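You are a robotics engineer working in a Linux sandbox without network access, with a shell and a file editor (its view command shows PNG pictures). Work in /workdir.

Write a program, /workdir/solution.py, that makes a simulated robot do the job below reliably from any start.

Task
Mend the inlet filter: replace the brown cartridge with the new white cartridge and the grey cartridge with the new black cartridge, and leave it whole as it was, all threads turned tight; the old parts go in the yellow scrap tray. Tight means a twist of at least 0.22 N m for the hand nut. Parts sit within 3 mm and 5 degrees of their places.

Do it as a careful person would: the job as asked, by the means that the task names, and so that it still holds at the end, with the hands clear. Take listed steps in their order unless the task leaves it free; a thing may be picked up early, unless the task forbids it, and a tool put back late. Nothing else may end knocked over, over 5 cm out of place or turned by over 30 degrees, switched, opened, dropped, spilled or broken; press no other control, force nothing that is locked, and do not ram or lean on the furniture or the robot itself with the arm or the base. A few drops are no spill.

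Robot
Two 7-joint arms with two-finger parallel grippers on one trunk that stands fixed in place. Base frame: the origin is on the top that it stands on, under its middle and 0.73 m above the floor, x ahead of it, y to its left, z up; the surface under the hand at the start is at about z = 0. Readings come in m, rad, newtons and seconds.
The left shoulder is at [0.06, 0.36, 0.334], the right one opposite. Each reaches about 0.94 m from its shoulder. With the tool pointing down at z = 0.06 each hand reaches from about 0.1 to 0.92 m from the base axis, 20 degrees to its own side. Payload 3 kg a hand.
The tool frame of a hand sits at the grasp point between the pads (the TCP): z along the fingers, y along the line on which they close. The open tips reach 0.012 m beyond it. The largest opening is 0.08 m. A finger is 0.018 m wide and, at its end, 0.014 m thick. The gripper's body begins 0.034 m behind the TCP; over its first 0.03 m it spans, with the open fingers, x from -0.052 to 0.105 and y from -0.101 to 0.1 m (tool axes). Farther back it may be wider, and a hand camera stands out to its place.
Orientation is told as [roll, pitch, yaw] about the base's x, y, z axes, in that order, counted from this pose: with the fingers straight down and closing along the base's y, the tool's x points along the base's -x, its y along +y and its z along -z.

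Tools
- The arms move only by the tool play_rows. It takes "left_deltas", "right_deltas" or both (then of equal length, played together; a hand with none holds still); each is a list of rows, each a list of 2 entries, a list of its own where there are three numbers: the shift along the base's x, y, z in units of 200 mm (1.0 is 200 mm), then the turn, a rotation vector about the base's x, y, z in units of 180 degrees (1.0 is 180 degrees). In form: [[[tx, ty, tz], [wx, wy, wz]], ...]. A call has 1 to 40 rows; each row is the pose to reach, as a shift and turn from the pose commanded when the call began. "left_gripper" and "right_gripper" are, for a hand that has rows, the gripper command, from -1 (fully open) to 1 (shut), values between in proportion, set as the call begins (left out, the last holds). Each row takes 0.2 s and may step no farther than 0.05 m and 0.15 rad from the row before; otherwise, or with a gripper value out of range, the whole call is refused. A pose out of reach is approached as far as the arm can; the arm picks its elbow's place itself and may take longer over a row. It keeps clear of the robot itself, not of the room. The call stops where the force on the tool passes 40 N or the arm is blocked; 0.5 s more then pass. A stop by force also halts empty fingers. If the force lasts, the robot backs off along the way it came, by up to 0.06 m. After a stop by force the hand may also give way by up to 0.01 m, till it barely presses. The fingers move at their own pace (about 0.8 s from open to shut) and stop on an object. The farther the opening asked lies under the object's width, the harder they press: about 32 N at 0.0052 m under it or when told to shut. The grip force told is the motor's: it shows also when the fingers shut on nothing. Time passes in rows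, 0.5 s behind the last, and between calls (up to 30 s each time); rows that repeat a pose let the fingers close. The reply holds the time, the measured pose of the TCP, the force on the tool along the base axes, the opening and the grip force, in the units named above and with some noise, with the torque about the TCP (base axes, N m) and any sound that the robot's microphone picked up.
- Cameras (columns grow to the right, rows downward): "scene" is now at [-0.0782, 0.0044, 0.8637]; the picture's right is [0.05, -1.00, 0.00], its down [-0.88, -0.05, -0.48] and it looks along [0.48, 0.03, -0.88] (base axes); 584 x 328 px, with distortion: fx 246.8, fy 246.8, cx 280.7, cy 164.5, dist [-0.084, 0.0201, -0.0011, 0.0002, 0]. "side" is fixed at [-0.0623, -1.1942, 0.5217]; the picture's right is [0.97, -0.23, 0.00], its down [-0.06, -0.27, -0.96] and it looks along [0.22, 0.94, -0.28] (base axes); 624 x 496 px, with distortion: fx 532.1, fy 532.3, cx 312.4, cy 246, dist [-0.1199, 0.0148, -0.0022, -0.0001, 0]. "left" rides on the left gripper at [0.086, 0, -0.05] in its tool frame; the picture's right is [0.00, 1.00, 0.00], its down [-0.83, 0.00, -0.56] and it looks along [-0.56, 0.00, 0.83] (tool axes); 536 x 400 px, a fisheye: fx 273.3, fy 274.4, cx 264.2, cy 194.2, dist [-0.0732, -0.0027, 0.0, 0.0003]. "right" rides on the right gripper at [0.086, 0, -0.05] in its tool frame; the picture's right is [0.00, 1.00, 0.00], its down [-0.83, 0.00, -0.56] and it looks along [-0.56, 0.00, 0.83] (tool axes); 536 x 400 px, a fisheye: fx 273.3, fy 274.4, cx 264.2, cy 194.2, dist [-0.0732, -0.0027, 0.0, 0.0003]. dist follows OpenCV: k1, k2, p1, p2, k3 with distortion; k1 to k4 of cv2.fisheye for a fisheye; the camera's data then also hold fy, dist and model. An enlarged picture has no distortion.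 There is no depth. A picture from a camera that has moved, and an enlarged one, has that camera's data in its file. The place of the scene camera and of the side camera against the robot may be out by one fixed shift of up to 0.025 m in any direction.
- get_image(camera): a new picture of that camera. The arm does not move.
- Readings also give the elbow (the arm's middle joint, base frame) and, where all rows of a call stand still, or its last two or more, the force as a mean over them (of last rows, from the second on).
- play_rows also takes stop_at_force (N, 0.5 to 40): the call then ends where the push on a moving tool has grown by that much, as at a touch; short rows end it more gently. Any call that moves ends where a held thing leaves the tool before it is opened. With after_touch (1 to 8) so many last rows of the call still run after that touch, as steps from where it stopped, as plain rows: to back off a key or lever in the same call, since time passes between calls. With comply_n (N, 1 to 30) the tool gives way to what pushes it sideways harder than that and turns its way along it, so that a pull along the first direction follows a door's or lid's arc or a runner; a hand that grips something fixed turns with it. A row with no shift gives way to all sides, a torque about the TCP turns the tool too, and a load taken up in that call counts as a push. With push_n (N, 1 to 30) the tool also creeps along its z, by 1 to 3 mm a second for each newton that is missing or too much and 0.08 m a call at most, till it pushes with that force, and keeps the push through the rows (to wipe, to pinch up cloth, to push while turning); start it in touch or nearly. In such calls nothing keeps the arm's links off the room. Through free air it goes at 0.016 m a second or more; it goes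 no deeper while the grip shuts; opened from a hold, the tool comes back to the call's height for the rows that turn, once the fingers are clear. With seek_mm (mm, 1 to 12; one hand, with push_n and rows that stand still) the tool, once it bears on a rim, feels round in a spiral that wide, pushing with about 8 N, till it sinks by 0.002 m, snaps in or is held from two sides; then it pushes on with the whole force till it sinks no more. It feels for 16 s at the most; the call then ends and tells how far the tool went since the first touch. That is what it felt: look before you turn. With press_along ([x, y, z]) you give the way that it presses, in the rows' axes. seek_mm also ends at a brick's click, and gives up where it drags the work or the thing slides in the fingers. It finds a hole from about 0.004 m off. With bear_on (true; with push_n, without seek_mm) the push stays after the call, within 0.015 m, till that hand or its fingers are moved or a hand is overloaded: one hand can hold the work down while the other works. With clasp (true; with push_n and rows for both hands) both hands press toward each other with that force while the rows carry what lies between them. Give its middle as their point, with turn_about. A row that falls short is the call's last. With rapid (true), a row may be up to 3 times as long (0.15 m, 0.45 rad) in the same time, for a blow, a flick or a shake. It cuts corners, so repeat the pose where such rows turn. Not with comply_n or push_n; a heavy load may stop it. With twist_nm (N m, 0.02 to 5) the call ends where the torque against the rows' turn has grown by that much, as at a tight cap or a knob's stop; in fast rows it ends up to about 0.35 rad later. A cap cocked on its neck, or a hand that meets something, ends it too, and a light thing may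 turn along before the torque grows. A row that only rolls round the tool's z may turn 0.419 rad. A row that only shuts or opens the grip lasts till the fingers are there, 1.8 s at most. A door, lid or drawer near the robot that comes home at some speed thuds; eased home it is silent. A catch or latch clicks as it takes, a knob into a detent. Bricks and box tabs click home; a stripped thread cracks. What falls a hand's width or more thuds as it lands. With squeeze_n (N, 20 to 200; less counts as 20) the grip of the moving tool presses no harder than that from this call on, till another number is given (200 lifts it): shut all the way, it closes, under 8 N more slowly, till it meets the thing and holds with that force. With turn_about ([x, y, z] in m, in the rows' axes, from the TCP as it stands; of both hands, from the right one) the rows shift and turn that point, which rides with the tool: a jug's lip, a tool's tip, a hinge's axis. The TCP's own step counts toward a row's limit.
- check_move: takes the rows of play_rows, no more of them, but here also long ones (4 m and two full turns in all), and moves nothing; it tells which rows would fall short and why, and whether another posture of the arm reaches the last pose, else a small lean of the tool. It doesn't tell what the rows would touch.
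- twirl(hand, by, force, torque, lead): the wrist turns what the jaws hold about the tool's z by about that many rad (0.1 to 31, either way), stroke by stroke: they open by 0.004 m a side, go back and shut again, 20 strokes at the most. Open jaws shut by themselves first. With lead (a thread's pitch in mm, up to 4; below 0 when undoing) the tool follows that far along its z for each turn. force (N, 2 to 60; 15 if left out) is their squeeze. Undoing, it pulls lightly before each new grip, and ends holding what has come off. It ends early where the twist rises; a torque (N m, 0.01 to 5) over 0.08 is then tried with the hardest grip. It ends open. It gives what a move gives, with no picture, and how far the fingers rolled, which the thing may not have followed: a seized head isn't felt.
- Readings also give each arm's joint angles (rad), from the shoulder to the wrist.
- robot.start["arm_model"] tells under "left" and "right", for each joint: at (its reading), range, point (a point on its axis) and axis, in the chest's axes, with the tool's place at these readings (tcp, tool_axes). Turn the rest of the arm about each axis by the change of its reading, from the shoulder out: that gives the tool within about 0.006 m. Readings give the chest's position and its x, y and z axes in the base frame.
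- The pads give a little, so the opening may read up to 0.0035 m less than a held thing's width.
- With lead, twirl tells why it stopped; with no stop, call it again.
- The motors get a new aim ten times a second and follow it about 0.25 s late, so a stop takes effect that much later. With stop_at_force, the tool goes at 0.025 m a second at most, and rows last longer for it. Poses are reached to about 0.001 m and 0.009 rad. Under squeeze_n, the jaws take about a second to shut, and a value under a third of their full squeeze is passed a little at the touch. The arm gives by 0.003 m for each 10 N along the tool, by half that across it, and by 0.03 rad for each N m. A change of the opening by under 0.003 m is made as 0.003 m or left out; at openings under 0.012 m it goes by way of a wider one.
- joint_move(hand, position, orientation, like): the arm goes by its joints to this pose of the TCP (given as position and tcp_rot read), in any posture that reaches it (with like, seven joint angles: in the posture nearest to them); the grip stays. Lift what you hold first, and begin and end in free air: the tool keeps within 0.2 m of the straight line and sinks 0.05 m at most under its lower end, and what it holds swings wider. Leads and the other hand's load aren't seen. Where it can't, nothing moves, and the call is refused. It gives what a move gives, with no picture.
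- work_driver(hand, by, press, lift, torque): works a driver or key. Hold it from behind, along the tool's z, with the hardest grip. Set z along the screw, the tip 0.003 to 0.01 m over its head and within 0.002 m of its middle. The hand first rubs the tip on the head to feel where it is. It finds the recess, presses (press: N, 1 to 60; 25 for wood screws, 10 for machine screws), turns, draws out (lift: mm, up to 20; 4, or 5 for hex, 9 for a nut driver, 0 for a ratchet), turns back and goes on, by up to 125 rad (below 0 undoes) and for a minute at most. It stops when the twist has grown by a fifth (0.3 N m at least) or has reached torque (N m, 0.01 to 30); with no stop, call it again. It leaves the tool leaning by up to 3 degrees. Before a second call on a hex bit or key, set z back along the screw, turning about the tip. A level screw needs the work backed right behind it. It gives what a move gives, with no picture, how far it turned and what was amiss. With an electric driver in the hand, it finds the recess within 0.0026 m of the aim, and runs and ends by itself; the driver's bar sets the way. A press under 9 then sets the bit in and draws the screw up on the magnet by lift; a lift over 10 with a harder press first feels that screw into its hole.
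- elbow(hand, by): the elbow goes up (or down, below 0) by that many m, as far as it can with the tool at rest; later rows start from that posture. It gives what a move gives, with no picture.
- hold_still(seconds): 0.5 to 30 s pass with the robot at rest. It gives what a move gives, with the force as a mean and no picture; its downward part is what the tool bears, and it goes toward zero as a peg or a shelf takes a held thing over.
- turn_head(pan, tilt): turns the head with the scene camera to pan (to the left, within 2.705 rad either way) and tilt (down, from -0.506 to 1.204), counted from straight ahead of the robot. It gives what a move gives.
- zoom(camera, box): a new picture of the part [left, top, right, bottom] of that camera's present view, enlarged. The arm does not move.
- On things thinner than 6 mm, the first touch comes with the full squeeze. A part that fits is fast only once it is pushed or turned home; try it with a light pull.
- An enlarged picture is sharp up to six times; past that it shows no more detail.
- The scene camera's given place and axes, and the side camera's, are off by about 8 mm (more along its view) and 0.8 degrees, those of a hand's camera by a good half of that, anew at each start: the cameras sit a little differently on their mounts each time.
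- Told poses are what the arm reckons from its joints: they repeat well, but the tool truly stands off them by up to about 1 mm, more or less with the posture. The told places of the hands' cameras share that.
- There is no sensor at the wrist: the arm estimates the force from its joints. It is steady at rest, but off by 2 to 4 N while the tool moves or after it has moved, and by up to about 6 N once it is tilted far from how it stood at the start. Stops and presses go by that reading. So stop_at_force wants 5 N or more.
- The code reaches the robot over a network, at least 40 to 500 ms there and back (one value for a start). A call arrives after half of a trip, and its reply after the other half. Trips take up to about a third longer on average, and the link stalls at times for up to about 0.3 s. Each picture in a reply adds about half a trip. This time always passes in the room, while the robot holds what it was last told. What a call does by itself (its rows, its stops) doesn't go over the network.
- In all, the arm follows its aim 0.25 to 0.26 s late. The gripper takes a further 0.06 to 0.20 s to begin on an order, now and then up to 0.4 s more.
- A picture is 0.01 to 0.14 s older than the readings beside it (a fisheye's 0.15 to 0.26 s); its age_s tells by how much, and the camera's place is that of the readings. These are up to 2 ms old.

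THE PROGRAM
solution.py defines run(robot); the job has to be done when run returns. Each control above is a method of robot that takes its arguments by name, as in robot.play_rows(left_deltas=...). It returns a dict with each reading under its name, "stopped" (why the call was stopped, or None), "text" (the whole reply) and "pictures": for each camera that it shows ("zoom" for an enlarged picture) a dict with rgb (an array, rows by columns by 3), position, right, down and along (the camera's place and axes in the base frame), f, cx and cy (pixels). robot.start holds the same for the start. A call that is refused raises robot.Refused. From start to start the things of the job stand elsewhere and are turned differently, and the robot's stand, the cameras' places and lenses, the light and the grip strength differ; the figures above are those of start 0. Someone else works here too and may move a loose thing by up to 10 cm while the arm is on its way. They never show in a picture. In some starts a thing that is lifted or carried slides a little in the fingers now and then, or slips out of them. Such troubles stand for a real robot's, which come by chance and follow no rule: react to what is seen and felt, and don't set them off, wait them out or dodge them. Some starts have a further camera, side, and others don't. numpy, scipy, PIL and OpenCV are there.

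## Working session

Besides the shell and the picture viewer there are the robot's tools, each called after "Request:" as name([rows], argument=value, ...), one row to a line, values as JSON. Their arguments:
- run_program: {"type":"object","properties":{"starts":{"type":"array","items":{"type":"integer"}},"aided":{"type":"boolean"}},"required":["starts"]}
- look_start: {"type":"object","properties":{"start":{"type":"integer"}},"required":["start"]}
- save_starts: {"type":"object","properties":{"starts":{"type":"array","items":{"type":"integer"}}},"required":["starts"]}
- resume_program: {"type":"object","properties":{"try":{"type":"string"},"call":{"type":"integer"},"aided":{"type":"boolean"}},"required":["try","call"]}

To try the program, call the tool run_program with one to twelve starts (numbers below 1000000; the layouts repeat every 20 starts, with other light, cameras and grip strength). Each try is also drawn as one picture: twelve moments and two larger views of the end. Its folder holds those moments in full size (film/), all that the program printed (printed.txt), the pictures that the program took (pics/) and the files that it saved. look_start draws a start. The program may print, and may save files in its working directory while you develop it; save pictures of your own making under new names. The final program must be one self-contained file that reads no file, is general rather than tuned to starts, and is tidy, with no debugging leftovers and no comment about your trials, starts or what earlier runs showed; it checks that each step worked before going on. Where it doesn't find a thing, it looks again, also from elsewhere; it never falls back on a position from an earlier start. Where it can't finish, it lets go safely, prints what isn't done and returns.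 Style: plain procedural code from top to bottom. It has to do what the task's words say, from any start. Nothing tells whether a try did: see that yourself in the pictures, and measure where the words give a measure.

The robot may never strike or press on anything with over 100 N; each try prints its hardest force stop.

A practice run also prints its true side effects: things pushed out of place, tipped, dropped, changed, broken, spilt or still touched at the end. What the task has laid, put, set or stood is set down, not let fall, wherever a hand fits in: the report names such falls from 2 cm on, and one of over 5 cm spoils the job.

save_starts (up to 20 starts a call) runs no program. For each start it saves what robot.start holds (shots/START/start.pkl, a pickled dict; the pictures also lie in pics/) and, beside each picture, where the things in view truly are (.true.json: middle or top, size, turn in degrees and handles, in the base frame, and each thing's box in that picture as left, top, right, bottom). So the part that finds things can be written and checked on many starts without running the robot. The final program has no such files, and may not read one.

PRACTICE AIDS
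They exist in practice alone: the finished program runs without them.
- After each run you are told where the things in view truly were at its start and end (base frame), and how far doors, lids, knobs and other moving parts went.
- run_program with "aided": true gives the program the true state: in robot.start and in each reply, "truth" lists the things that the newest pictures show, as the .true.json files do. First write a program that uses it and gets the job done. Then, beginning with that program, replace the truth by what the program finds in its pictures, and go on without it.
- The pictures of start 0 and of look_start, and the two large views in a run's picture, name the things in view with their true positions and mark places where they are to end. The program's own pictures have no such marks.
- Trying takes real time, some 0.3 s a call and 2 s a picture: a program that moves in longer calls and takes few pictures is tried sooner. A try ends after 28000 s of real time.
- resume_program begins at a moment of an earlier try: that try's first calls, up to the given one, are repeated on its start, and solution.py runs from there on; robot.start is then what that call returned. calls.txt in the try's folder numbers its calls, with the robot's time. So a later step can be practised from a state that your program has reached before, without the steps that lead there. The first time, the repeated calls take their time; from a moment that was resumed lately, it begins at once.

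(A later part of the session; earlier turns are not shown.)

Request:
run_program(starts=[28,34,35,36,37,38,39,40,41,42])

```text
start 28: the program ran to its end; ended at 1043 s after 319 calls; force stops 0; side effects: none; picture: runs/033_start28/film.png
truly, at the start (base frame, m): white cartridge middle [0.312, 0.132, 0.023], turned -53.0 degrees; black cartridge middle [0.438, 0.325, 0.023], turned -162.0 degrees; strainer disc middle [0.322, 0.025, 0.097], turned -90.0 degrees; orange cartridge middle [0.322, 0.025, 0.113], turned -90.0 degrees; clear sleeve middle [0.322, 0.025, 0.085], turned -90.0 degrees; filter lid middle [0.322, 0.025, 0.133], turned -90.0 degrees; hand nut middle [0.322, 0.025, 0.153], turned -90.0 degrees; brown cartridge middle [0.322, 0.025, 0.057], turned -90.0 degrees; grey cartridge middle [0.322, 0.025, 0.079], turned -90.0 degrees; scrap tray top [0.392, -0.195, 0.016], turned -90.0 degrees; filter leaflet middle [0.582, 0.054, 0.133], turned -90.0 degrees; yellow scrap tray middle [0.392, -0.195, 0.023], turned -90.0 degrees; blue handkerchief middle [0.851, 0.403, 0.071], its own corners [[0.791, 0.281, 0.071], [0.968, 0.34, 0.071], [0.91, 0.519, 0.071], [0.733, 0.46, 0.071]], 100% lying open
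truly, at the end (base frame, m): white cartridge middle [0.322, 0.024, 0.057], turned 177.0 degrees; black cartridge middle [0.321, 0.024, 0.079], turned 28.0 degrees; strainer disc middle [0.321, 0.025, 0.096], turned -91.0 degrees; orange cartridge middle [0.321, 0.024, 0.113], turned -114.0 degrees; clear sleeve middle [0.321, 0.025, 0.085], turned -140.0 degrees; filter lid middle [0.321, 0.025, 0.133], turned -89.0 degrees; hand nut middle [0.322, 0.025, 0.153], turned -60.0 degrees; brown cartridge middle [0.387, -0.233, 0.027], turned -136.0 degrees; grey cartridge middle [0.392, -0.164, 0.027], turned 11.0 degrees; scrap tray top [0.392, -0.195, 0.016], turned -90.0 degrees; filter head middle [0.322, 0.025, 0.084], turned -90.0 degrees; filter leaflet middle [0.582, 0.054, 0.133], turned -90.0 degrees; grey work board middle [0.322, 0.025, 0.011], turned -90.0 degrees; yellow scrap tray middle [0.392, -0.195, 0.023], turned -90.0 degrees
truly, parts that move: teal gift box inner wall turns from 90 (shut) to 0 (open) degrees: -0 at the start, -0 to -0 on the way, -0 at the end
The filter is mended.

start 34: the program ran to its end; ended at 1218 s after 342 calls; force stops 0; side effects: none; picture: runs/033_start34/film.png
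truly, at the start (base frame, m): white cartridge middle [0.451, 0.076, 0.023], turned 129.0 degrees; black cartridge middle [0.436, 0.342, 0.023], turned 101.0 degrees; strainer disc middle [0.322, 0.025, 0.097], turned -90.0 degrees; orange cartridge middle [0.322, 0.025, 0.113], turned -90.0 degrees; clear sleeve middle [0.322, 0.025, 0.085], turned -90.0 degrees; filter lid middle [0.322, 0.025, 0.133], turned -90.0 degrees; hand nut middle [0.322, 0.025, 0.153], turned -90.0 degrees; brown cartridge middle [0.322, 0.025, 0.057], turned -90.0 degrees; grey cartridge middle [0.322, 0.025, 0.079], turned -90.0 degrees; scrap tray top [0.392, -0.195, 0.016], turned -90.0 degrees; filter leaflet middle [0.592, 0.025, 0.133], turned -90.0 degrees; filter head middle [0.322, 0.025, 0.084], turned -90.0 degrees; pink handkerchief middle [0.903, 0.152, 0.071], its own corners [[0.787, 0.081, 0.071], [0.968, 0.036, 0.071], [1.014, 0.219, 0.071], [0.832, 0.263, 0.071]], 100% lying open; grey work board middle [0.322, 0.025, 0.011], turned -90.0 degrees; yellow scrap tray middle [0.392, -0.195, 0.023], turned -90.0 degrees; blue handkerchief middle [0.851, 0.403, 0.071], its own corners [[0.791, 0.281, 0.071], [0.968, 0.34, 0.071], [0.91, 0.519, 0.071], [0.733, 0.46, 0.071]], 100% lying open
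truly, at the end (base frame, m): white cartridge middle [0.322, 0.025, 0.057], turned -171.0 degrees; black cartridge middle [0.321, 0.024, 0.079], turned 151.0 degrees; strainer disc middle [0.322, 0.024, 0.096], turned -88.0 degrees; orange cartridge middle [0.322, 0.025, 0.113], turned -88.0 degrees; clear sleeve middle [0.322, 0.025, 0.085], turned -109.0 degrees; filter lid middle [0.322, 0.025, 0.133], turned -86.0 degrees; hand nut middle [0.322, 0.025, 0.153], turned -37.0 degrees; brown cartridge middle [0.388, -0.234, 0.027], turned -145.0 degrees; grey cartridge middle [0.393, -0.162, 0.027], turned 21.0 degrees; scrap tray top [0.392, -0.195, 0.016], turned -90.0 degrees; filter head middle [0.322, 0.025, 0.084], turned -90.0 degrees; grey work board middle [0.322, 0.025, 0.011], turned -90.0 degrees; filter leaflet middle [0.592, 0.025, 0.133], turned -90.0 degrees; yellow scrap tray middle [0.392, -0.195, 0.023], turned -90.0 degrees
The filter is mended.

start 35: the program ran to its end; ended at 1164 s after 323 calls; force stops 0; side effects: none; picture: runs/033_start35/film.png
truly, at the start (base frame, m): white cartridge middle [0.302, 0.174, 0.023], turned -38.0 degrees; black cartridge middle [0.431, 0.27, 0.023], turned -72.0 degrees; strainer disc middle [0.322, 0.025, 0.097], turned -90.0 degrees; orange cartridge middle [0.322, 0.025, 0.113], turned -90.0 degrees; clear sleeve middle [0.322, 0.025, 0.085], turned -90.0 degrees; filter lid middle [0.322, 0.025, 0.133], turned -90.0 degrees; hand nut middle [0.322, 0.025, 0.153], turned -90.0 degrees; brown cartridge middle [0.322, 0.025, 0.057], turned -90.0 degrees; grey cartridge middle [0.322, 0.025, 0.079], turned -90.0 degrees; scrap tray top [0.392, -0.195, 0.016], turned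 -90.0 degrees; yellow scrap tray middle [0.392, -0.195, 0.023], turned -90.0 degrees; filter leaflet middle [0.597, 0.041, 0.133], turned -90.0 degrees; blue handkerchief middle [0.851, 0.403, 0.071], its own corners [[0.791, 0.281, 0.071], [0.968, 0.34, 0.071], [0.91, 0.519, 0.071], [0.733, 0.46, 0.071]], 100% lying open; pink handkerchief middle [0.903, 0.152, 0.071], its own corners [[0.787, 0.081, 0.071], [0.968, 0.036, 0.071], [1.014, 0.219, 0.071], [0.832, 0.263, 0.071]], 100% lying open
truly, at the end (base frame, m): white cartridge middle [0.321, 0.025, 0.057], turned -117.0 degrees; black cartridge middle [0.322, 0.026, 0.079], turned -23.0 degrees; strainer disc middle [0.321, 0.025, 0.096], turned -69.0 degrees; orange cartridge middle [0.322, 0.025, 0.113], turned -89.0 degrees; clear sleeve middle [0.322, 0.025, 0.085], turned -116.0 degrees; filter lid middle [0.321, 0.025, 0.133], turned -89.0 degrees; hand nut middle [0.322, 0.025, 0.153], turned -91.0 degrees; brown cartridge middle [0.39, -0.231, 0.027], turned -150.0 degrees; grey cartridge middle [0.393, -0.164, 0.027], turned 16.0 degrees; scrap tray top [0.392, -0.195, 0.016], turned -90.0 degrees; filter head middle [0.322, 0.025, 0.084], turned -89.0 degrees; grey work board middle [0.322, 0.025, 0.011], turned -90.0 degrees; filter leaflet middle [0.597, 0.041, 0.133], turned -90.0 degrees; yellow scrap tray middle [0.392, -0.195, 0.023], turned -90.0 degrees
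The filter is mended.

start 36: the program ran to its end; ended at 1167 s after 355 calls; force stops 0; side effects: none; picture: runs/033_start36/film.png
truly, at the start (base frame, m): white cartridge middle [0.387, 0.245, 0.023], turned 6.0 degrees; black cartridge middle [0.459, 0.208, 0.023], turned -131.0 degrees; strainer disc middle [0.322, -0.075, 0.097], turned -90.0 degrees; orange cartridge middle [0.322, -0.075, 0.113], turned -90.0 degrees; clear sleeve middle [0.322, -0.075, 0.085], turned -90.0 degrees; filter lid middle [0.322, -0.075, 0.133], turned -90.0 degrees; hand nut middle [0.322, -0.075, 0.153], turned -90.0 degrees; brown cartridge middle [0.322, -0.075, 0.057], turned -90.0 degrees; grey cartridge middle [0.322, -0.075, 0.079], turned -90.0 degrees; scrap tray top [0.392, -0.295, 0.016], turned -90.0 degrees; filter leaflet middle [0.595, -0.055, 0.133], turned -91.0 degrees; yellow scrap tray middle [0.392, -0.295, 0.023], turned -90.0 degrees; blue handkerchief middle [0.851, 0.303, 0.071], its own corners [[0.791, 0.181, 0.071], [0.968, 0.24, 0.071], [0.91, 0.419, 0.071], [0.733, 0.36, 0.071]], 100% lying open
truly, at the end (base frame, m): white cartridge middle [0.322, -0.076, 0.057], turned 56.0 degrees; black cartridge middle [0.322, -0.075, 0.079], turned 73.0 degrees; strainer disc middle [0.322, -0.075, 0.096], turned -88.0 degrees; orange cartridge middle [0.322, -0.075, 0.113], turned -106.0 degrees; clear sleeve middle [0.322, -0.076, 0.085], turned -86.0 degrees; filter lid middle [0.322, -0.075, 0.133], turned -85.0 degrees; hand nut middle [0.322, -0.075, 0.153], turned -51.0 degrees; brown cartridge middle [0.392, -0.33, 0.027], turned 24.0 degrees; grey cartridge middle [0.389, -0.261, 0.027], turned 22.0 degrees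; scrap tray top [0.392, -0.295, 0.016], turned -90.0 degrees; filter head middle [0.322, -0.075, 0.084], turned -89.0 degrees; filter leaflet middle [0.595, -0.055, 0.133], turned -91.0 degrees; grey work board middle [0.322, -0.075, 0.011], turned -90.0 degrees
The clear sleeve: it left the fingers. Trying again.
The filter is mended.

start 37: the program ran to its end; ended at 1280 s after 363 calls; force stops 0; side effects: none; picture: runs/033_start37/film.png
truly, at the start (base frame, m): white cartridge middle [0.289, 0.064, 0.023], turned -142.0 degrees; black cartridge middle [0.396, 0.048, 0.023], turned -66.0 degrees; strainer disc middle [0.322, -0.075, 0.097], turned -90.0 degrees; orange cartridge middle [0.322, -0.075, 0.113], turned -90.0 degrees; clear sleeve middle [0.322, -0.075, 0.085], turned -90.0 degrees; filter lid middle [0.322, -0.075, 0.133], turned -90.0 degrees; hand nut middle [0.322, -0.075, 0.153], turned -90.0 degrees; brown cartridge middle [0.322, -0.075, 0.057], turned -90.0 degrees; grey cartridge middle [0.322, -0.075, 0.079], turned -90.0 degrees; scrap tray top [0.392, -0.295, 0.016], turned -90.0 degrees; filter leaflet middle [0.588, -0.06, 0.133], turned -92.0 degrees; yellow scrap tray middle [0.392, -0.295, 0.023], turned -90.0 degrees; filter head middle [0.322, -0.075, 0.084], turned -90.0 degrees; grey work board middle [0.322, -0.075, 0.011], turned -90.0 degrees; pink handkerchief middle [0.903, 0.052, 0.071], its own corners [[0.787, -0.019, 0.071], [0.968, -0.064, 0.071], [1.014, 0.119, 0.071], [0.832, 0.163, 0.071]], 100% lying open
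truly, at the end (base frame, m): white cartridge middle [0.322, -0.075, 0.057], turned 108.0 degrees; black cartridge middle [0.322, -0.075, 0.079], turned -76.0 degrees; strainer disc middle [0.322, -0.074, 0.096], turned -86.0 degrees; orange cartridge middle [0.322, -0.074, 0.113], turned -87.0 degrees; clear sleeve middle [0.322, -0.075, 0.085], turned -109.0 degrees; filter lid middle [0.323, -0.075, 0.133], turned -109.0 degrees; hand nut middle [0.322, -0.075, 0.153], turned -59.0 degrees; brown cartridge middle [0.392, -0.332, 0.027], turned 22.0 degrees; grey cartridge middle [0.395, -0.264, 0.027], turned 18.0 degrees; scrap tray top [0.392, -0.295, 0.016], turned -90.0 degrees; filter head middle [0.322, -0.075, 0.084], turned -89.0 degrees; filter leaflet middle [0.588, -0.06, 0.133], turned -92.0 degrees; grey work board middle [0.322, -0.075, 0.011], turned -90.0 degrees
The filter is mended.

start 38: the program ran to its end; ended at 1105 s after 344 calls; force stops 0; side effects: none; picture: runs/033_start38/film.png
truly, at the start (base frame, m): white cartridge middle [0.253, 0.197, 0.023], turned 53.0 degrees; black cartridge middle [0.279, 0.088, 0.023], turned 2.0 degrees; strainer disc middle [0.272, -0.025, 0.097], turned -90.0 degrees; orange cartridge middle [0.272, -0.025, 0.113], turned -90.0 degrees; clear sleeve middle [0.272, -0.025, 0.085], turned -90.0 degrees; filter lid middle [0.272, -0.025, 0.133], turned -90.0 degrees; hand nut middle [0.272, -0.025, 0.153], turned -90.0 degrees; brown cartridge middle [0.272, -0.025, 0.057], turned -90.0 degrees; grey cartridge middle [0.272, -0.025, 0.079], turned -90.0 degrees; scrap tray top [0.342, -0.245, 0.016], turned -90.0 degrees; blue handkerchief middle [0.801, 0.353,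 0.071], its own corners [[0.741, 0.231, 0.071], [0.918, 0.29, 0.071], [0.86, 0.469, 0.071], [0.683, 0.41, 0.071]], 100% lying open; pink handkerchief middle [0.853, 0.102, 0.071], its own corners [[0.737, 0.031, 0.071], [0.918, -0.014, 0.071], [0.964, 0.169, 0.071], [0.782, 0.213, 0.071]], 100% lying open; filter leaflet middle [0.529, -0.032, 0.133], turned -89.0 degrees; yellow scrap tray middle [0.342, -0.245, 0.023], turned -90.0 degrees
truly, at the end (base frame, m): white cartridge middle [0.271, -0.025, 0.057], turned 12.0 degrees; black cartridge middle [0.272, -0.025, 0.079], turned -98.0 degrees; strainer disc middle [0.272, -0.025, 0.096], turned -38.0 degrees; orange cartridge middle [0.272, -0.025, 0.113], turned -89.0 degrees; clear sleeve middle [0.272, -0.025, 0.085], turned -99.0 degrees; filter lid middle [0.272, -0.025, 0.133], turned -88.0 degrees; hand nut middle [0.272, -0.025, 0.153], turned -93.0 degrees; brown cartridge middle [0.34, -0.215, 0.027], turned -142.0 degrees; grey cartridge middle [0.34, -0.28, 0.027], turned -168.0 degrees; scrap tray top [0.342, -0.245, 0.016], turned -90.0 degrees; filter leaflet middle [0.529, -0.032, 0.133], turned -89.0 degrees; filter head middle [0.272, -0.025, 0.084], turned -89.0 degrees; grey work board middle [0.272, -0.025, 0.011], turned -90.0 degrees
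truly, parts that move: teal gift box inner wall turns from 90 (shut) to 0 (open) degrees: -0 at the start, -0 to -0 on the way, -0 at the end
The filter is mended.

start 39: the program ran to its end; ended at 1287 s after 404 calls; force stops 0; side effects: none; picture: runs/033_start39/film.png
truly, at the start (base frame, m): white cartridge middle [0.371, 0.129, 0.023], turned 100.0 degrees; black cartridge middle [0.439, 0.24, 0.023], turned -109.0 degrees; strainer disc middle [0.322, 0.025, 0.097], turned -90.0 degrees; orange cartridge middle [0.322, 0.025, 0.113], turned -90.0 degrees; clear sleeve middle [0.322, 0.025, 0.085], turned -90.0 degrees; filter lid middle [0.322, 0.025, 0.133], turned -90.0 degrees; hand nut middle [0.322, 0.025, 0.153], turned -90.0 degrees; brown cartridge middle [0.322, 0.025, 0.057], turned -90.0 degrees; grey cartridge middle [0.322, 0.025, 0.079], turned -90.0 degrees; scrap tray top [0.392, -0.195, 0.016], turned -90.0 degrees; filter leaflet middle [0.597, 0.052, 0.133], turned -90.0 degrees; filter head middle [0.322, 0.025, 0.084], turned -90.0 degrees; small yellow t-shirt middle [0.407, 0.529, 0.028], its own corners (two of the hem, then the upper outer ends) [[0.344, 0.547, 0.002], [0.373, 0.46, 0.002], [0.403, 0.433, 0.001], [0.363, 0.611, 0.001]], the middle of its top edge [0.507, 0.508, 0.002], 20% lying open; grey work board middle [0.322, 0.025, 0.011], turned -90.0 degrees; yellow scrap tray middle [0.392, -0.195, 0.023], turned -90.0 degrees
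truly, at the end (base frame, m): white cartridge middle [0.322, 0.025, 0.057], turned -29.0 degrees; black cartridge middle [0.321, 0.025, 0.079], turned -48.0 degrees; strainer disc middle [0.322, 0.025, 0.096], turned -89.0 degrees; orange cartridge middle [0.322, 0.025, 0.113], turned -109.0 degrees; clear sleeve middle [0.322, 0.025, 0.085], turned -91.0 degrees; filter lid middle [0.322, 0.025, 0.133], turned -88.0 degrees; hand nut middle [0.322, 0.025, 0.153], turned -120.0 degrees; brown cartridge middle [0.392, -0.229, 0.027], turned 30.0 degrees; grey cartridge middle [0.391, -0.162, 0.027], turned 71.0 degrees; scrap tray top [0.392, -0.195, 0.016], turned -90.0 degrees; filter head middle [0.322, 0.025, 0.084], turned -89.0 degrees; grey work board middle [0.322, 0.025, 0.011], turned -90.0 degrees; filter leaflet middle [0.597, 0.052, 0.133], turned -90.0 degrees; yellow scrap tray middle [0.392, -0.195, 0.023], turned -90.0 degrees
The grey cartridge: the tray is not under it. Trying again.
The brown cartridge: the tray keeps moving. Trying again.
The filter is mended.

start 40: the program ran to its end; ended at 1146 s after 344 calls; force stops 0; side effects: none; picture: runs/033_start40/film.png
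truly, at the start (base frame, m): white cartridge middle [0.449, -0.009, 0.023], turned -8.0 degrees; black cartridge middle [0.403, 0.244, 0.023], turned -107.0 degrees; strainer disc middle [0.322, -0.025, 0.097], turned -90.0 degrees; orange cartridge middle [0.322, -0.025, 0.113], turned -90.0 degrees; clear sleeve middle [0.322, -0.025, 0.085], turned -90.0 degrees; filter lid middle [0.322, -0.025, 0.133], turned -90.0 degrees; hand nut middle [0.322, -0.025, 0.153], turned -90.0 degrees; brown cartridge middle [0.322, -0.025, 0.057], turned -90.0 degrees; grey cartridge middle [0.322, -0.025, 0.079], turned -90.0 degrees; scrap tray top [0.392, -0.245, 0.016], turned -90.0 degrees; filter leaflet middle [0.594, -0.015, 0.133], turned -89.0 degrees; yellow scrap tray middle [0.392, -0.245, 0.023], turned -90.0 degrees; filter head middle [0.322, -0.025, 0.084], turned -90.0 degrees; grey work board middle [0.322, -0.025, 0.011], turned -90.0 degrees
truly, at the end (base frame, m): white cartridge middle [0.322, -0.025, 0.057], turned -117.0 degrees; black cartridge middle [0.322, -0.025, 0.079], turned -67.0 degrees; strainer disc middle [0.322, -0.026, 0.096], turned -88.0 degrees; orange cartridge middle [0.322, -0.026, 0.113], turned -88.0 degrees; clear sleeve middle [0.322, -0.025, 0.085], turned -110.0 degrees; filter lid middle [0.322, -0.025, 0.133], turned -89.0 degrees; hand nut middle [0.322, -0.025, 0.153], turned -24.0 degrees; brown cartridge middle [0.388, -0.283, 0.027], turned -164.0 degrees; grey cartridge middle [0.393, -0.215, 0.027], turned 12.0 degrees; scrap tray top [0.392, -0.245, 0.016], turned -90.0 degrees; filter head middle [0.322, -0.025, 0.084], turned -89.0 degrees; grey work board middle [0.322, -0.025, 0.011], turned -90.0 degrees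; filter leaflet middle [0.594, -0.015, 0.133], turned -89.0 degrees
truly, parts that move: teal gift box inner wall turns from 90 (shut) to 0 (open) degrees: -0 at the start, -0 to -0 on the way, -0 at the end
The filter is mended.

start 41: the program ran to its end; ended at 1042 s after 319 calls; force stops 0; side effects: none; picture: runs/033_start41/film.png
truly, at the start (base frame, m): white cartridge middle [0.312, 0.15, 0.023], turned 66.0 degrees; black cartridge middle [0.437, 0.294, 0.023], turned -30.0 degrees; strainer disc middle [0.322, 0.025, 0.097], turned -90.0 degrees; orange cartridge middle [0.322, 0.025, 0.113], turned -90.0 degrees; clear sleeve middle [0.322, 0.025, 0.085], turned -90.0 degrees; filter lid middle [0.322, 0.025, 0.133], turned -90.0 degrees; hand nut middle [0.322, 0.025, 0.153], turned -90.0 degrees; brown cartridge middle [0.322, 0.025, 0.057], turned -90.0 degrees; grey cartridge middle [0.322, 0.025, 0.079], turned -90.0 degrees; scrap tray top [0.392, -0.195, 0.016], turned -90.0 degrees; filter leaflet middle [0.59, 0.027, 0.133], turned -91.0 degrees; filter head middle [0.322, 0.025, 0.084], turned -90.0 degrees; yellow scrap tray middle [0.392, -0.195, 0.023], turned -90.0 degrees; grey work board middle [0.322, 0.025, 0.011], turned -90.0 degrees; small yellow t-shirt middle [0.407, 0.529, 0.028], its own corners (two of the hem, then the upper outer ends) [[0.344, 0.547, 0.002], [0.373, 0.46, 0.002], [0.403, 0.433, 0.001], [0.363, 0.611, 0.001]], the middle of its top edge [0.507, 0.508, 0.002], 20% lying open
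truly, at the end (base frame, m): white cartridge middle [0.321, 0.025, 0.057], turned -54.0 degrees; black cartridge middle [0.321, 0.026, 0.079], turned 180.0 degrees; strainer disc middle [0.322, 0.025, 0.096], turned -86.0 degrees; orange cartridge middle [0.322, 0.025, 0.113], turned -108.0 degrees; clear sleeve middle [0.321, 0.026, 0.085], turned -137.0 degrees; filter lid middle [0.321, 0.025, 0.133], turned -89.0 degrees; hand nut middle [0.322, 0.025, 0.153], turned -67.0 degrees; brown cartridge middle [0.39, -0.231, 0.027], turned -148.0 degrees; grey cartridge middle [0.394, -0.162, 0.027], turned 11.0 degrees; scrap tray top [0.392, -0.195, 0.016], turned -90.0 degrees; filter head middle [0.322, 0.025, 0.084], turned -90.0 degrees; filter leaflet middle [0.59, 0.027, 0.133], turned -91.0 degrees; grey work board middle [0.322, 0.025, 0.011], turned -90.0 degrees; yellow scrap tray middle [0.392, -0.195, 0.023], turned -90.0 degrees
truly, parts that move: teal gift box inner wall turns from 90 (shut) to 0 (open) degrees: -0 at the start, -0 to -0 on the way, -0 at the end
The filter is mended.

start 42: the program ran to its end; ended at 1106 s after 348 calls; force stops 0; side effects: none; picture: runs/033_start42/film.png
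truly, at the start (base frame, m): white cartridge middle [0.41, 0.274, 0.023], turned 36.0 degrees; black cartridge middle [0.313, 0.285, 0.023], turned 103.0 degrees; strainer disc middle [0.272, -0.025, 0.097], turned -90.0 degrees; orange cartridge middle [0.272, -0.025, 0.113], turned -90.0 degrees; clear sleeve middle [0.272, -0.025, 0.085], turned -90.0 degrees; filter lid middle [0.272, -0.025, 0.133], turned -90.0 degrees; hand nut middle [0.272, -0.025, 0.153], turned -90.0 degrees; brown cartridge middle [0.272, -0.025, 0.057], turned -90.0 degrees; grey cartridge middle [0.272, -0.025, 0.079], turned -90.0 degrees; scrap tray top [0.342, -0.245, 0.016], turned -90.0 degrees; filter leaflet middle [0.544, -0.006, 0.133], turned -90.0 degrees; yellow scrap tray middle [0.342, -0.245, 0.023], turned -90.0 degrees; blue handkerchief middle [0.801, 0.353, 0.071], its own corners [[0.741, 0.231, 0.071], [0.918, 0.29, 0.071], [0.86, 0.469, 0.071], [0.683, 0.41, 0.071]], 100% lying open; pink handkerchief middle [0.853, 0.102, 0.071], its own corners [[0.737, 0.031, 0.071], [0.918, -0.014, 0.071], [0.964, 0.169, 0.071], [0.782, 0.213, 0.071]], 100% lying open
truly, at the end (base frame, m): white cartridge middle [0.272, -0.026, 0.057], turned -94.0 degrees; black cartridge middle [0.272, -0.026, 0.079], turned -4.0 degrees; strainer disc middle [0.272, -0.025, 0.096], turned -88.0 degrees; orange cartridge middle [0.272, -0.025, 0.113], turned -90.0 degrees; clear sleeve middle [0.272, -0.026, 0.085], turned -91.0 degrees; filter lid middle [0.272, -0.025, 0.133], turned -85.0 degrees; hand nut middle [0.272, -0.025, 0.153], turned -49.0 degrees; brown cartridge middle [0.339, -0.286, 0.027], turned -148.0 degrees; grey cartridge middle [0.346, -0.215, 0.027],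 turned 13.0 degrees; scrap tray top [0.342, -0.245, 0.016], turned -90.0 degrees; filter leaflet middle [0.544, -0.006, 0.133], turned -90.0 degrees; filter head middle [0.272, -0.025, 0.084], turned -89.0 degrees; grey work board middle [0.272, -0.025, 0.011], turned -90.0 degrees
truly, parts that move: teal gift box inner wall turns from 90 (shut) to 0 (open) degrees: -0 at the start, -0 to -0 on the way, -0 at the end
The filter is mended.
```

```bash
cd /workdir; grep -h "nut down" runs/033*/log.txt | cut -c1-70 | head -40; echo; grep -v '   spot .* 0.012 ' runs/033_start39/log.txt | cut -c1-210 | awk '/STEP grey/,/STEP white/' | head -75; echo; grep -h twirl runs/033*/log.txt | grep "torque" | cut -c1-200 | sed 's/np.float64//' | head -24
```

```text
   nut down [0. 0. 0.] 150.4 [-1.5, 2.4, 2.6]
   nut down [0. 0. 0.] 150.9 [-0.7, 1.3, 0.4]
   nut down [0. 0. 0.] 150.7 [1.0, -0.6, 1.4]
   nut down [0. 0. 0.] 153.7 [1.0, 2.0, 0.1]
   nut down [0. 0. 0.] 154.4 [-0.2, 0.4, 1.7]
   nut down [0.7 0.  0. ] 150.5 [0.8, 1.9, 0.2]
   nut down [0. 0. 0.] 150.9 [-1.3, 0.2, 0.2]
   nut down [0. 0. 0.] 151.0 [-0.9, 0.4, 0.0]
   nut down [0. 0. 0.] 151.0 [0.4, 1.8, -0.7]
   nut down [0. 0. 0.] 150.9 [-2.8, 1.5, 1.4]
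   nut down [0. 0. 0.] 151.0 [-1.7, -1.8, 0.7]
   nut down [0. 0. 0.] 150.8 [0.7, 0.7, 0.6]

STEP grey cartridge tray 440.8
      #107 picture by survey
   tray namespace(centre=array([ 0.38934743, -0.19600242,  0.016     ]), angle=np.float64(89.29541610463829))
      #110 picture by look_at_rod
   rod grey cartridge 0.09 [322.4  25.4 155. ] 4.76 0.65 top [0.1 1.1] 24.07 0.76 0.9
   grip grey cartridge 466.4 [0.3225, 0.025, 0.0869] 0.0435 34.6
   scrap grey cartridge [ 0.391 -0.162  0.041] (220, np.float64(36.0)) namespace(centre=array([ 0.39282677, -0.19557247,  0.016     ]), angle=np.float64(92.28033620062537))
   carry [190, 190, 129] [110, 154, 220]
      #118 picture by scrap
   tray None
The grey cartridge: the tray is not under it. Trying again.
   park grey cartridge [0.429 0.339 0.031] (250, np.float64(50.0))
   carry [130, 145, 145, 128] [220, 220, 232, 250]
   unwound [0.3802, 0.1, 0.4508] [0.003, -0.005, -0.002] [0.244, -0.504, 0.354, 2.236, 0.166, 1.382, 0.525]
      #131 picture by look_at_rod
   rod grey cartridge 0.09 [322.   25.1 155. ] 4.59 0.85 top [ 1.1 -0.9] 21.71 0.62 0.0
   rod grey cartridge 0.16299999999999998 [322.   25.1 155. ] 4.59 0.85 top [-0.2  3. ] 23.09 0.33 0.18
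      #133 picture by look_at_rod
   rod grey cartridge 0.09 [322.   25.5 155. ] 4.85 0.85 top [-1.3  2.3] 22.63 0.49 0.0
   rod grey cartridge 0.16299999999999998 [322.   25.5 155. ] 4.85 0.85 top [-1.8 -1.4] 21.06 0.38 0.26
      #135 picture by look_at_rod
   rod grey cartridge 0.09 [322.3  25.2 155. ] 4.62 0.7 top [-0.2 -1.5] 21.87 0.51 0.0
   rod grey cartridge 0.16299999999999998 [322.3  25.2 155. ] 4.62 0.7 top [-0.7 -0.4] 21.84 0.38 0.25
      #138 picture by survey
   tray namespace(centre=array([ 0.39079521, -0.19613126,  0.016     ]), angle=np.float64(89.44752457105626))
      #143 picture by look_closely
   pick grey cartridge [0.4302 0.34   0.031 ] (110, 15)
      #149 picture by pick_up
   grip grey cartridge 569.0 [0.4298, 0.3395, 0.031] 0.0444 33.9
   scrap grey cartridge [ 0.391 -0.162  0.036] (130, np.float64(15.0)) namespace(centre=array([ 0.39282677, -0.19557247,  0.016     ]), angle=np.float64(92.28033620062537))
   carry [61, 142, 142, 127] [110, 116, 130, 130]
      #156 picture by scrap
   tray namespace(centre=array([ 0.39199311, -0.19410461,  0.016     ]), angle=np.float64(89.64431496937203))
      #160 picture by scrap
   tray namespace(centre=array([ 0.39236919, -0.1941976 ,  0.016     ]), angle=np.float64(89.80976633050777))
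STEP brown cartridge tray 587.0
      #163 picture by survey
   tray namespace(centre=array([ 0.39093956, -0.19537147,  0.016     ]), angle=np.float64(90.33682482034143))
      #166 picture by look_at_rod
   rod brown cartridge 0.068 [322.9  25.  155. ] 4.92 0.75 top [-0.4  0.3] 22.77 1.0 0.9
   grip brown cartridge 614.1 [0.3231, 0.0252, 0.0672] 0.0435 34.0
   scrap brown cartridge [ 0.394 -0.23   0.043] (230, np.float64(36.0)) namespace(centre=array([ 0.39282677, -0.19557247,  0.016     ]), angle=np.float64(92.28033620062537))
   carry [193, 193, 129] [110, 158, 230]
      #174 picture by scrap
   tray namespace(centre=array([ 0.39028538, -0.19412256,  0.016     ]), angle=np.float64(85.94062935602875))
   scrap brown cartridge [ 0.388 -0.228  0.043] (230, np.float64(36.0)) namespace(centre=array([ 0.39028538, -0.19412256,  0.016     ]), angle=np.float64(85.94062935602875))
   carry [93, 93, 93] [230, 230, 230]
      #177 picture by scrap
   tray namespace(centre=array([ 0.4013398, -0.1941794,  0.016    ]), angle=np.float64(90.14506146564344))
   scrap brown cartridge [ 0.401 -0.228  0.043] (230, np.float64(36.0)) namespace(centre=array([ 0.4013398, -0.1941794,  0.016    ]), angle=np.float64(90.14506146564344))
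   carry [93, 93, 93] [230, 230, 230]
      #180 picture by scrap
   tray namespace(centre=array([ 0.39328557, -0.19407822,  0.016     ]), angle=np.float64(89.63812386600658))
The brown cartridge: the tray keeps moving. Trying again.
   park brown cartridge [0.429 0.339 0.033] (250, np.float64(50.0))
   carry [133, 148, 148, 128] [230, 230, 238, 250]
   unwound [0.3801, 0.0997, 0.45] [0.0, -0.006, -0.002] [0.271, -0.499, 0.335, 2.238, 0.157, 1.377, 0.534]
      #193 picture by look_at_rod
   rod brown cartridge 0.068 [322.8  25.3 155. ] 5.23 0.75 top [-0.9 -3.1] 23.52 0.49 0.0
   rod brown cartridge 0.16299999999999998 [322.8  25.3 155. ] 5.23 0.75 top [-1.   2.2] 23.02 0.35 0.0
      #195 picture by look_at_rod
   rod brown cartridge 0.068 [322.6  25.2 155. ] 5.05 0.83 top [-1.4 -3.2] 23.68 0.48 0.03
   rod brown cartridge 0.16299999999999998 [322.6  25.2 155. ] 5.05 0.83 top [-0.7 -0.7] 21.24 0.38 0.01
      #197 picture by look_at_rod
   rod brown cartridge 0.068 [322.7  25.4 155. ] 5.19 0.71 top [ 0.2 -2.4] 24.36 0.47 0.0
   rod brown cartridge 0.16299999999999998 [322.7  25.4 155. ] 5.19 0.71 top [-1.1 -0.7] 21.89 0.38 0.01
      #200 picture by survey
   tray namespace(centre=array([ 0.39050274, -0.19487356,  0.016     ]), angle=np.float64(89.76637401073667))
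      #205 picture by look_closely
   pick brown cartridge [0.4307 0.3398 0.033 ] (110, 15)
      #211 picture by pick_up
   grip brown cartridge 722.6 [0.4302, 0.3398, 0.0329] 0.0444 33.7
   scrap brown cartridge [ 0.393 -0.228  0.038] (90, np.float64(15.0)) namespace(centre=array([ 0.39328557, -0.19407822,  0.016     ]), angle=np.float64(89.63812386600658))
   carry [63, 142, 142, 127] [110, 104, 90, 90]
      #218 picture by scrap

   twirl the twist at the wrist rose to the torque asked for 2.356 [321.5  24.8 155.3] ((-0.2058438879476796), 0) 0.0508 [-1.4, 0.1, 1.8] [-0.04, 0.0, -0.14]
   twirl the twist at the wrist rose to the torque asked for 0.017 [321.9  25.1 155. ] ((-14.186014089139746), 0) 0.0508 [-1.2, -0.7, 2.2] [0.2, 0.02, -0.1]
   twirl the twist at the wrist rose to the torque asked for 3.211 [322.1  24.3 156. ] ((115.48495226826935), 0) 0.0506 [0.8, -0.4, 1.3] [0.02, 0.1, 0.1]
   twirl the twist at the wrist rose to the torque asked for 0.017 [322.1  24.4 155.8] ((98.69728887093618), 0) 0.0506 [0.0, -0.6, 1.4] [0.14, 0.02, 0.22]
   twirl the twist at the wrist rose to the torque asked for 2.356 [322.2  25.1 155.6] ((-2.841449745549454), 0) 0.051 [0.2, 0.0, -0.4] [0.09, -0.29, -0.11]
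   twirl the twist at the wrist rose to the torque asked for 0.017 [322.1  24.9 155.4] ((-16.420549490149966), 0) 0.0507 [0.7, -0.6, -1.1] [0.01, -0.22, -0.1]
   twirl the twist at the wrist rose to the torque asked for 2.356 [321.5 -74.4 155.5] ((-21.80635276437971), 0) 0.0506 [0.2, 1.3, -0.2] [0.04, -0.13, -0.22]
   twirl the twist at the wrist rose to the torque asked for 0.035 [321.5 -74.4 155.3] ((-35.270860949954056), 0) 0.0506 [0.5, 1.7, -0.7] [-0.05, 0.0, -0.42]
   twirl the twist at the wrist rose to the torque asked for 2.356 [322.7 -74.8 159.1] ((-29.082916762541174), 0) 0.0516 [-1.1, -0.6, 0.3] [-0.1, -0.33, 0.05]
   twirl the twist at the wrist rose to the torque asked for 0.017 [322.6 -75.2 158.5] ((-43.46415742032485), 0) 0.0506 [-0.8, -0.4, -0.8] [-0.08, -0.16, -0.18]
   twirl the twist at the wrist rose to the torque asked for 2.478 [272.  -24.8 156.3] ((-15.6184085769668), 0) 0.0515 [0.7, -1.0, 0.4] [-0.11, -0.04, -0.06]
   twirl the twist at the wrist rose to the torque asked for 0.471 [271.9 -25.1 156.1] ((12.696323821799638), 0) 0.0516 [0.0, 0.4, -0.3] [-0.11, -0.13, -0.13]
   twirl the twist at the wrist rose to the torque asked for 2.356 [322.   25.2 155.3] ((-1.9820130528532047), 0) 0.052 [1.5, 1.5, -1.4] [-0.26, 0.31, -0.11]
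   twirl the twist at the wrist rose to the torque asked for 0.017 [322.   25.3 155.1] ((-14.41519720719208), 0) 0.0506 [0.0, 1.0, -2.8] [0.01, 0.23, -0.05]
   twirl the twist at the wrist rose to the torque asked for 3.002 [322.4 -25.2 156.9] ((-27.47863493617487), 0) 0.0505 [-1.3, 0.8, 0.9] [-0.2, -0.34, 0.05]
   twirl the twist at the wrist rose to the torque asked for 0.035 [322.6 -25.  156.5] ((-38.880495059278246), 0) 0.0505 [-0.6, 1.0, 0.1] [-0.28, -0.26, 0.06]
   twirl the twist at the wrist rose to the torque asked for 2.356 [321.9  24.9 157.2] ((-3.414407540680287), 0) 0.0505 [-1.7, -2.1, -0.5] [0.26, -0.25, -0.14]
   twirl the twist at the wrist rose to the torque asked for 0.035 [321.8  25.1 157.2] ((-21.519873866814294), 0) 0.0505 [-2.6, -1.9, 0.0] [0.18, -0.41, -0.12]
   twirl the twist at the wrist rose to the torque asked for 3.211 [272.7 -24.8 157. ] ((97.0930070445699), 0) 0.0508 [-0.5, -0.1, -0.2] [0.2, 0.07, 0.13]
   twirl the twist at the wrist rose to the torque asked for 0.017 [272.8 -24.6 156.6] ((86.89435829124125), 0) 0.0508 [1.1, -0.4, 0.6] [0.23, 0.22, 0.17]
```

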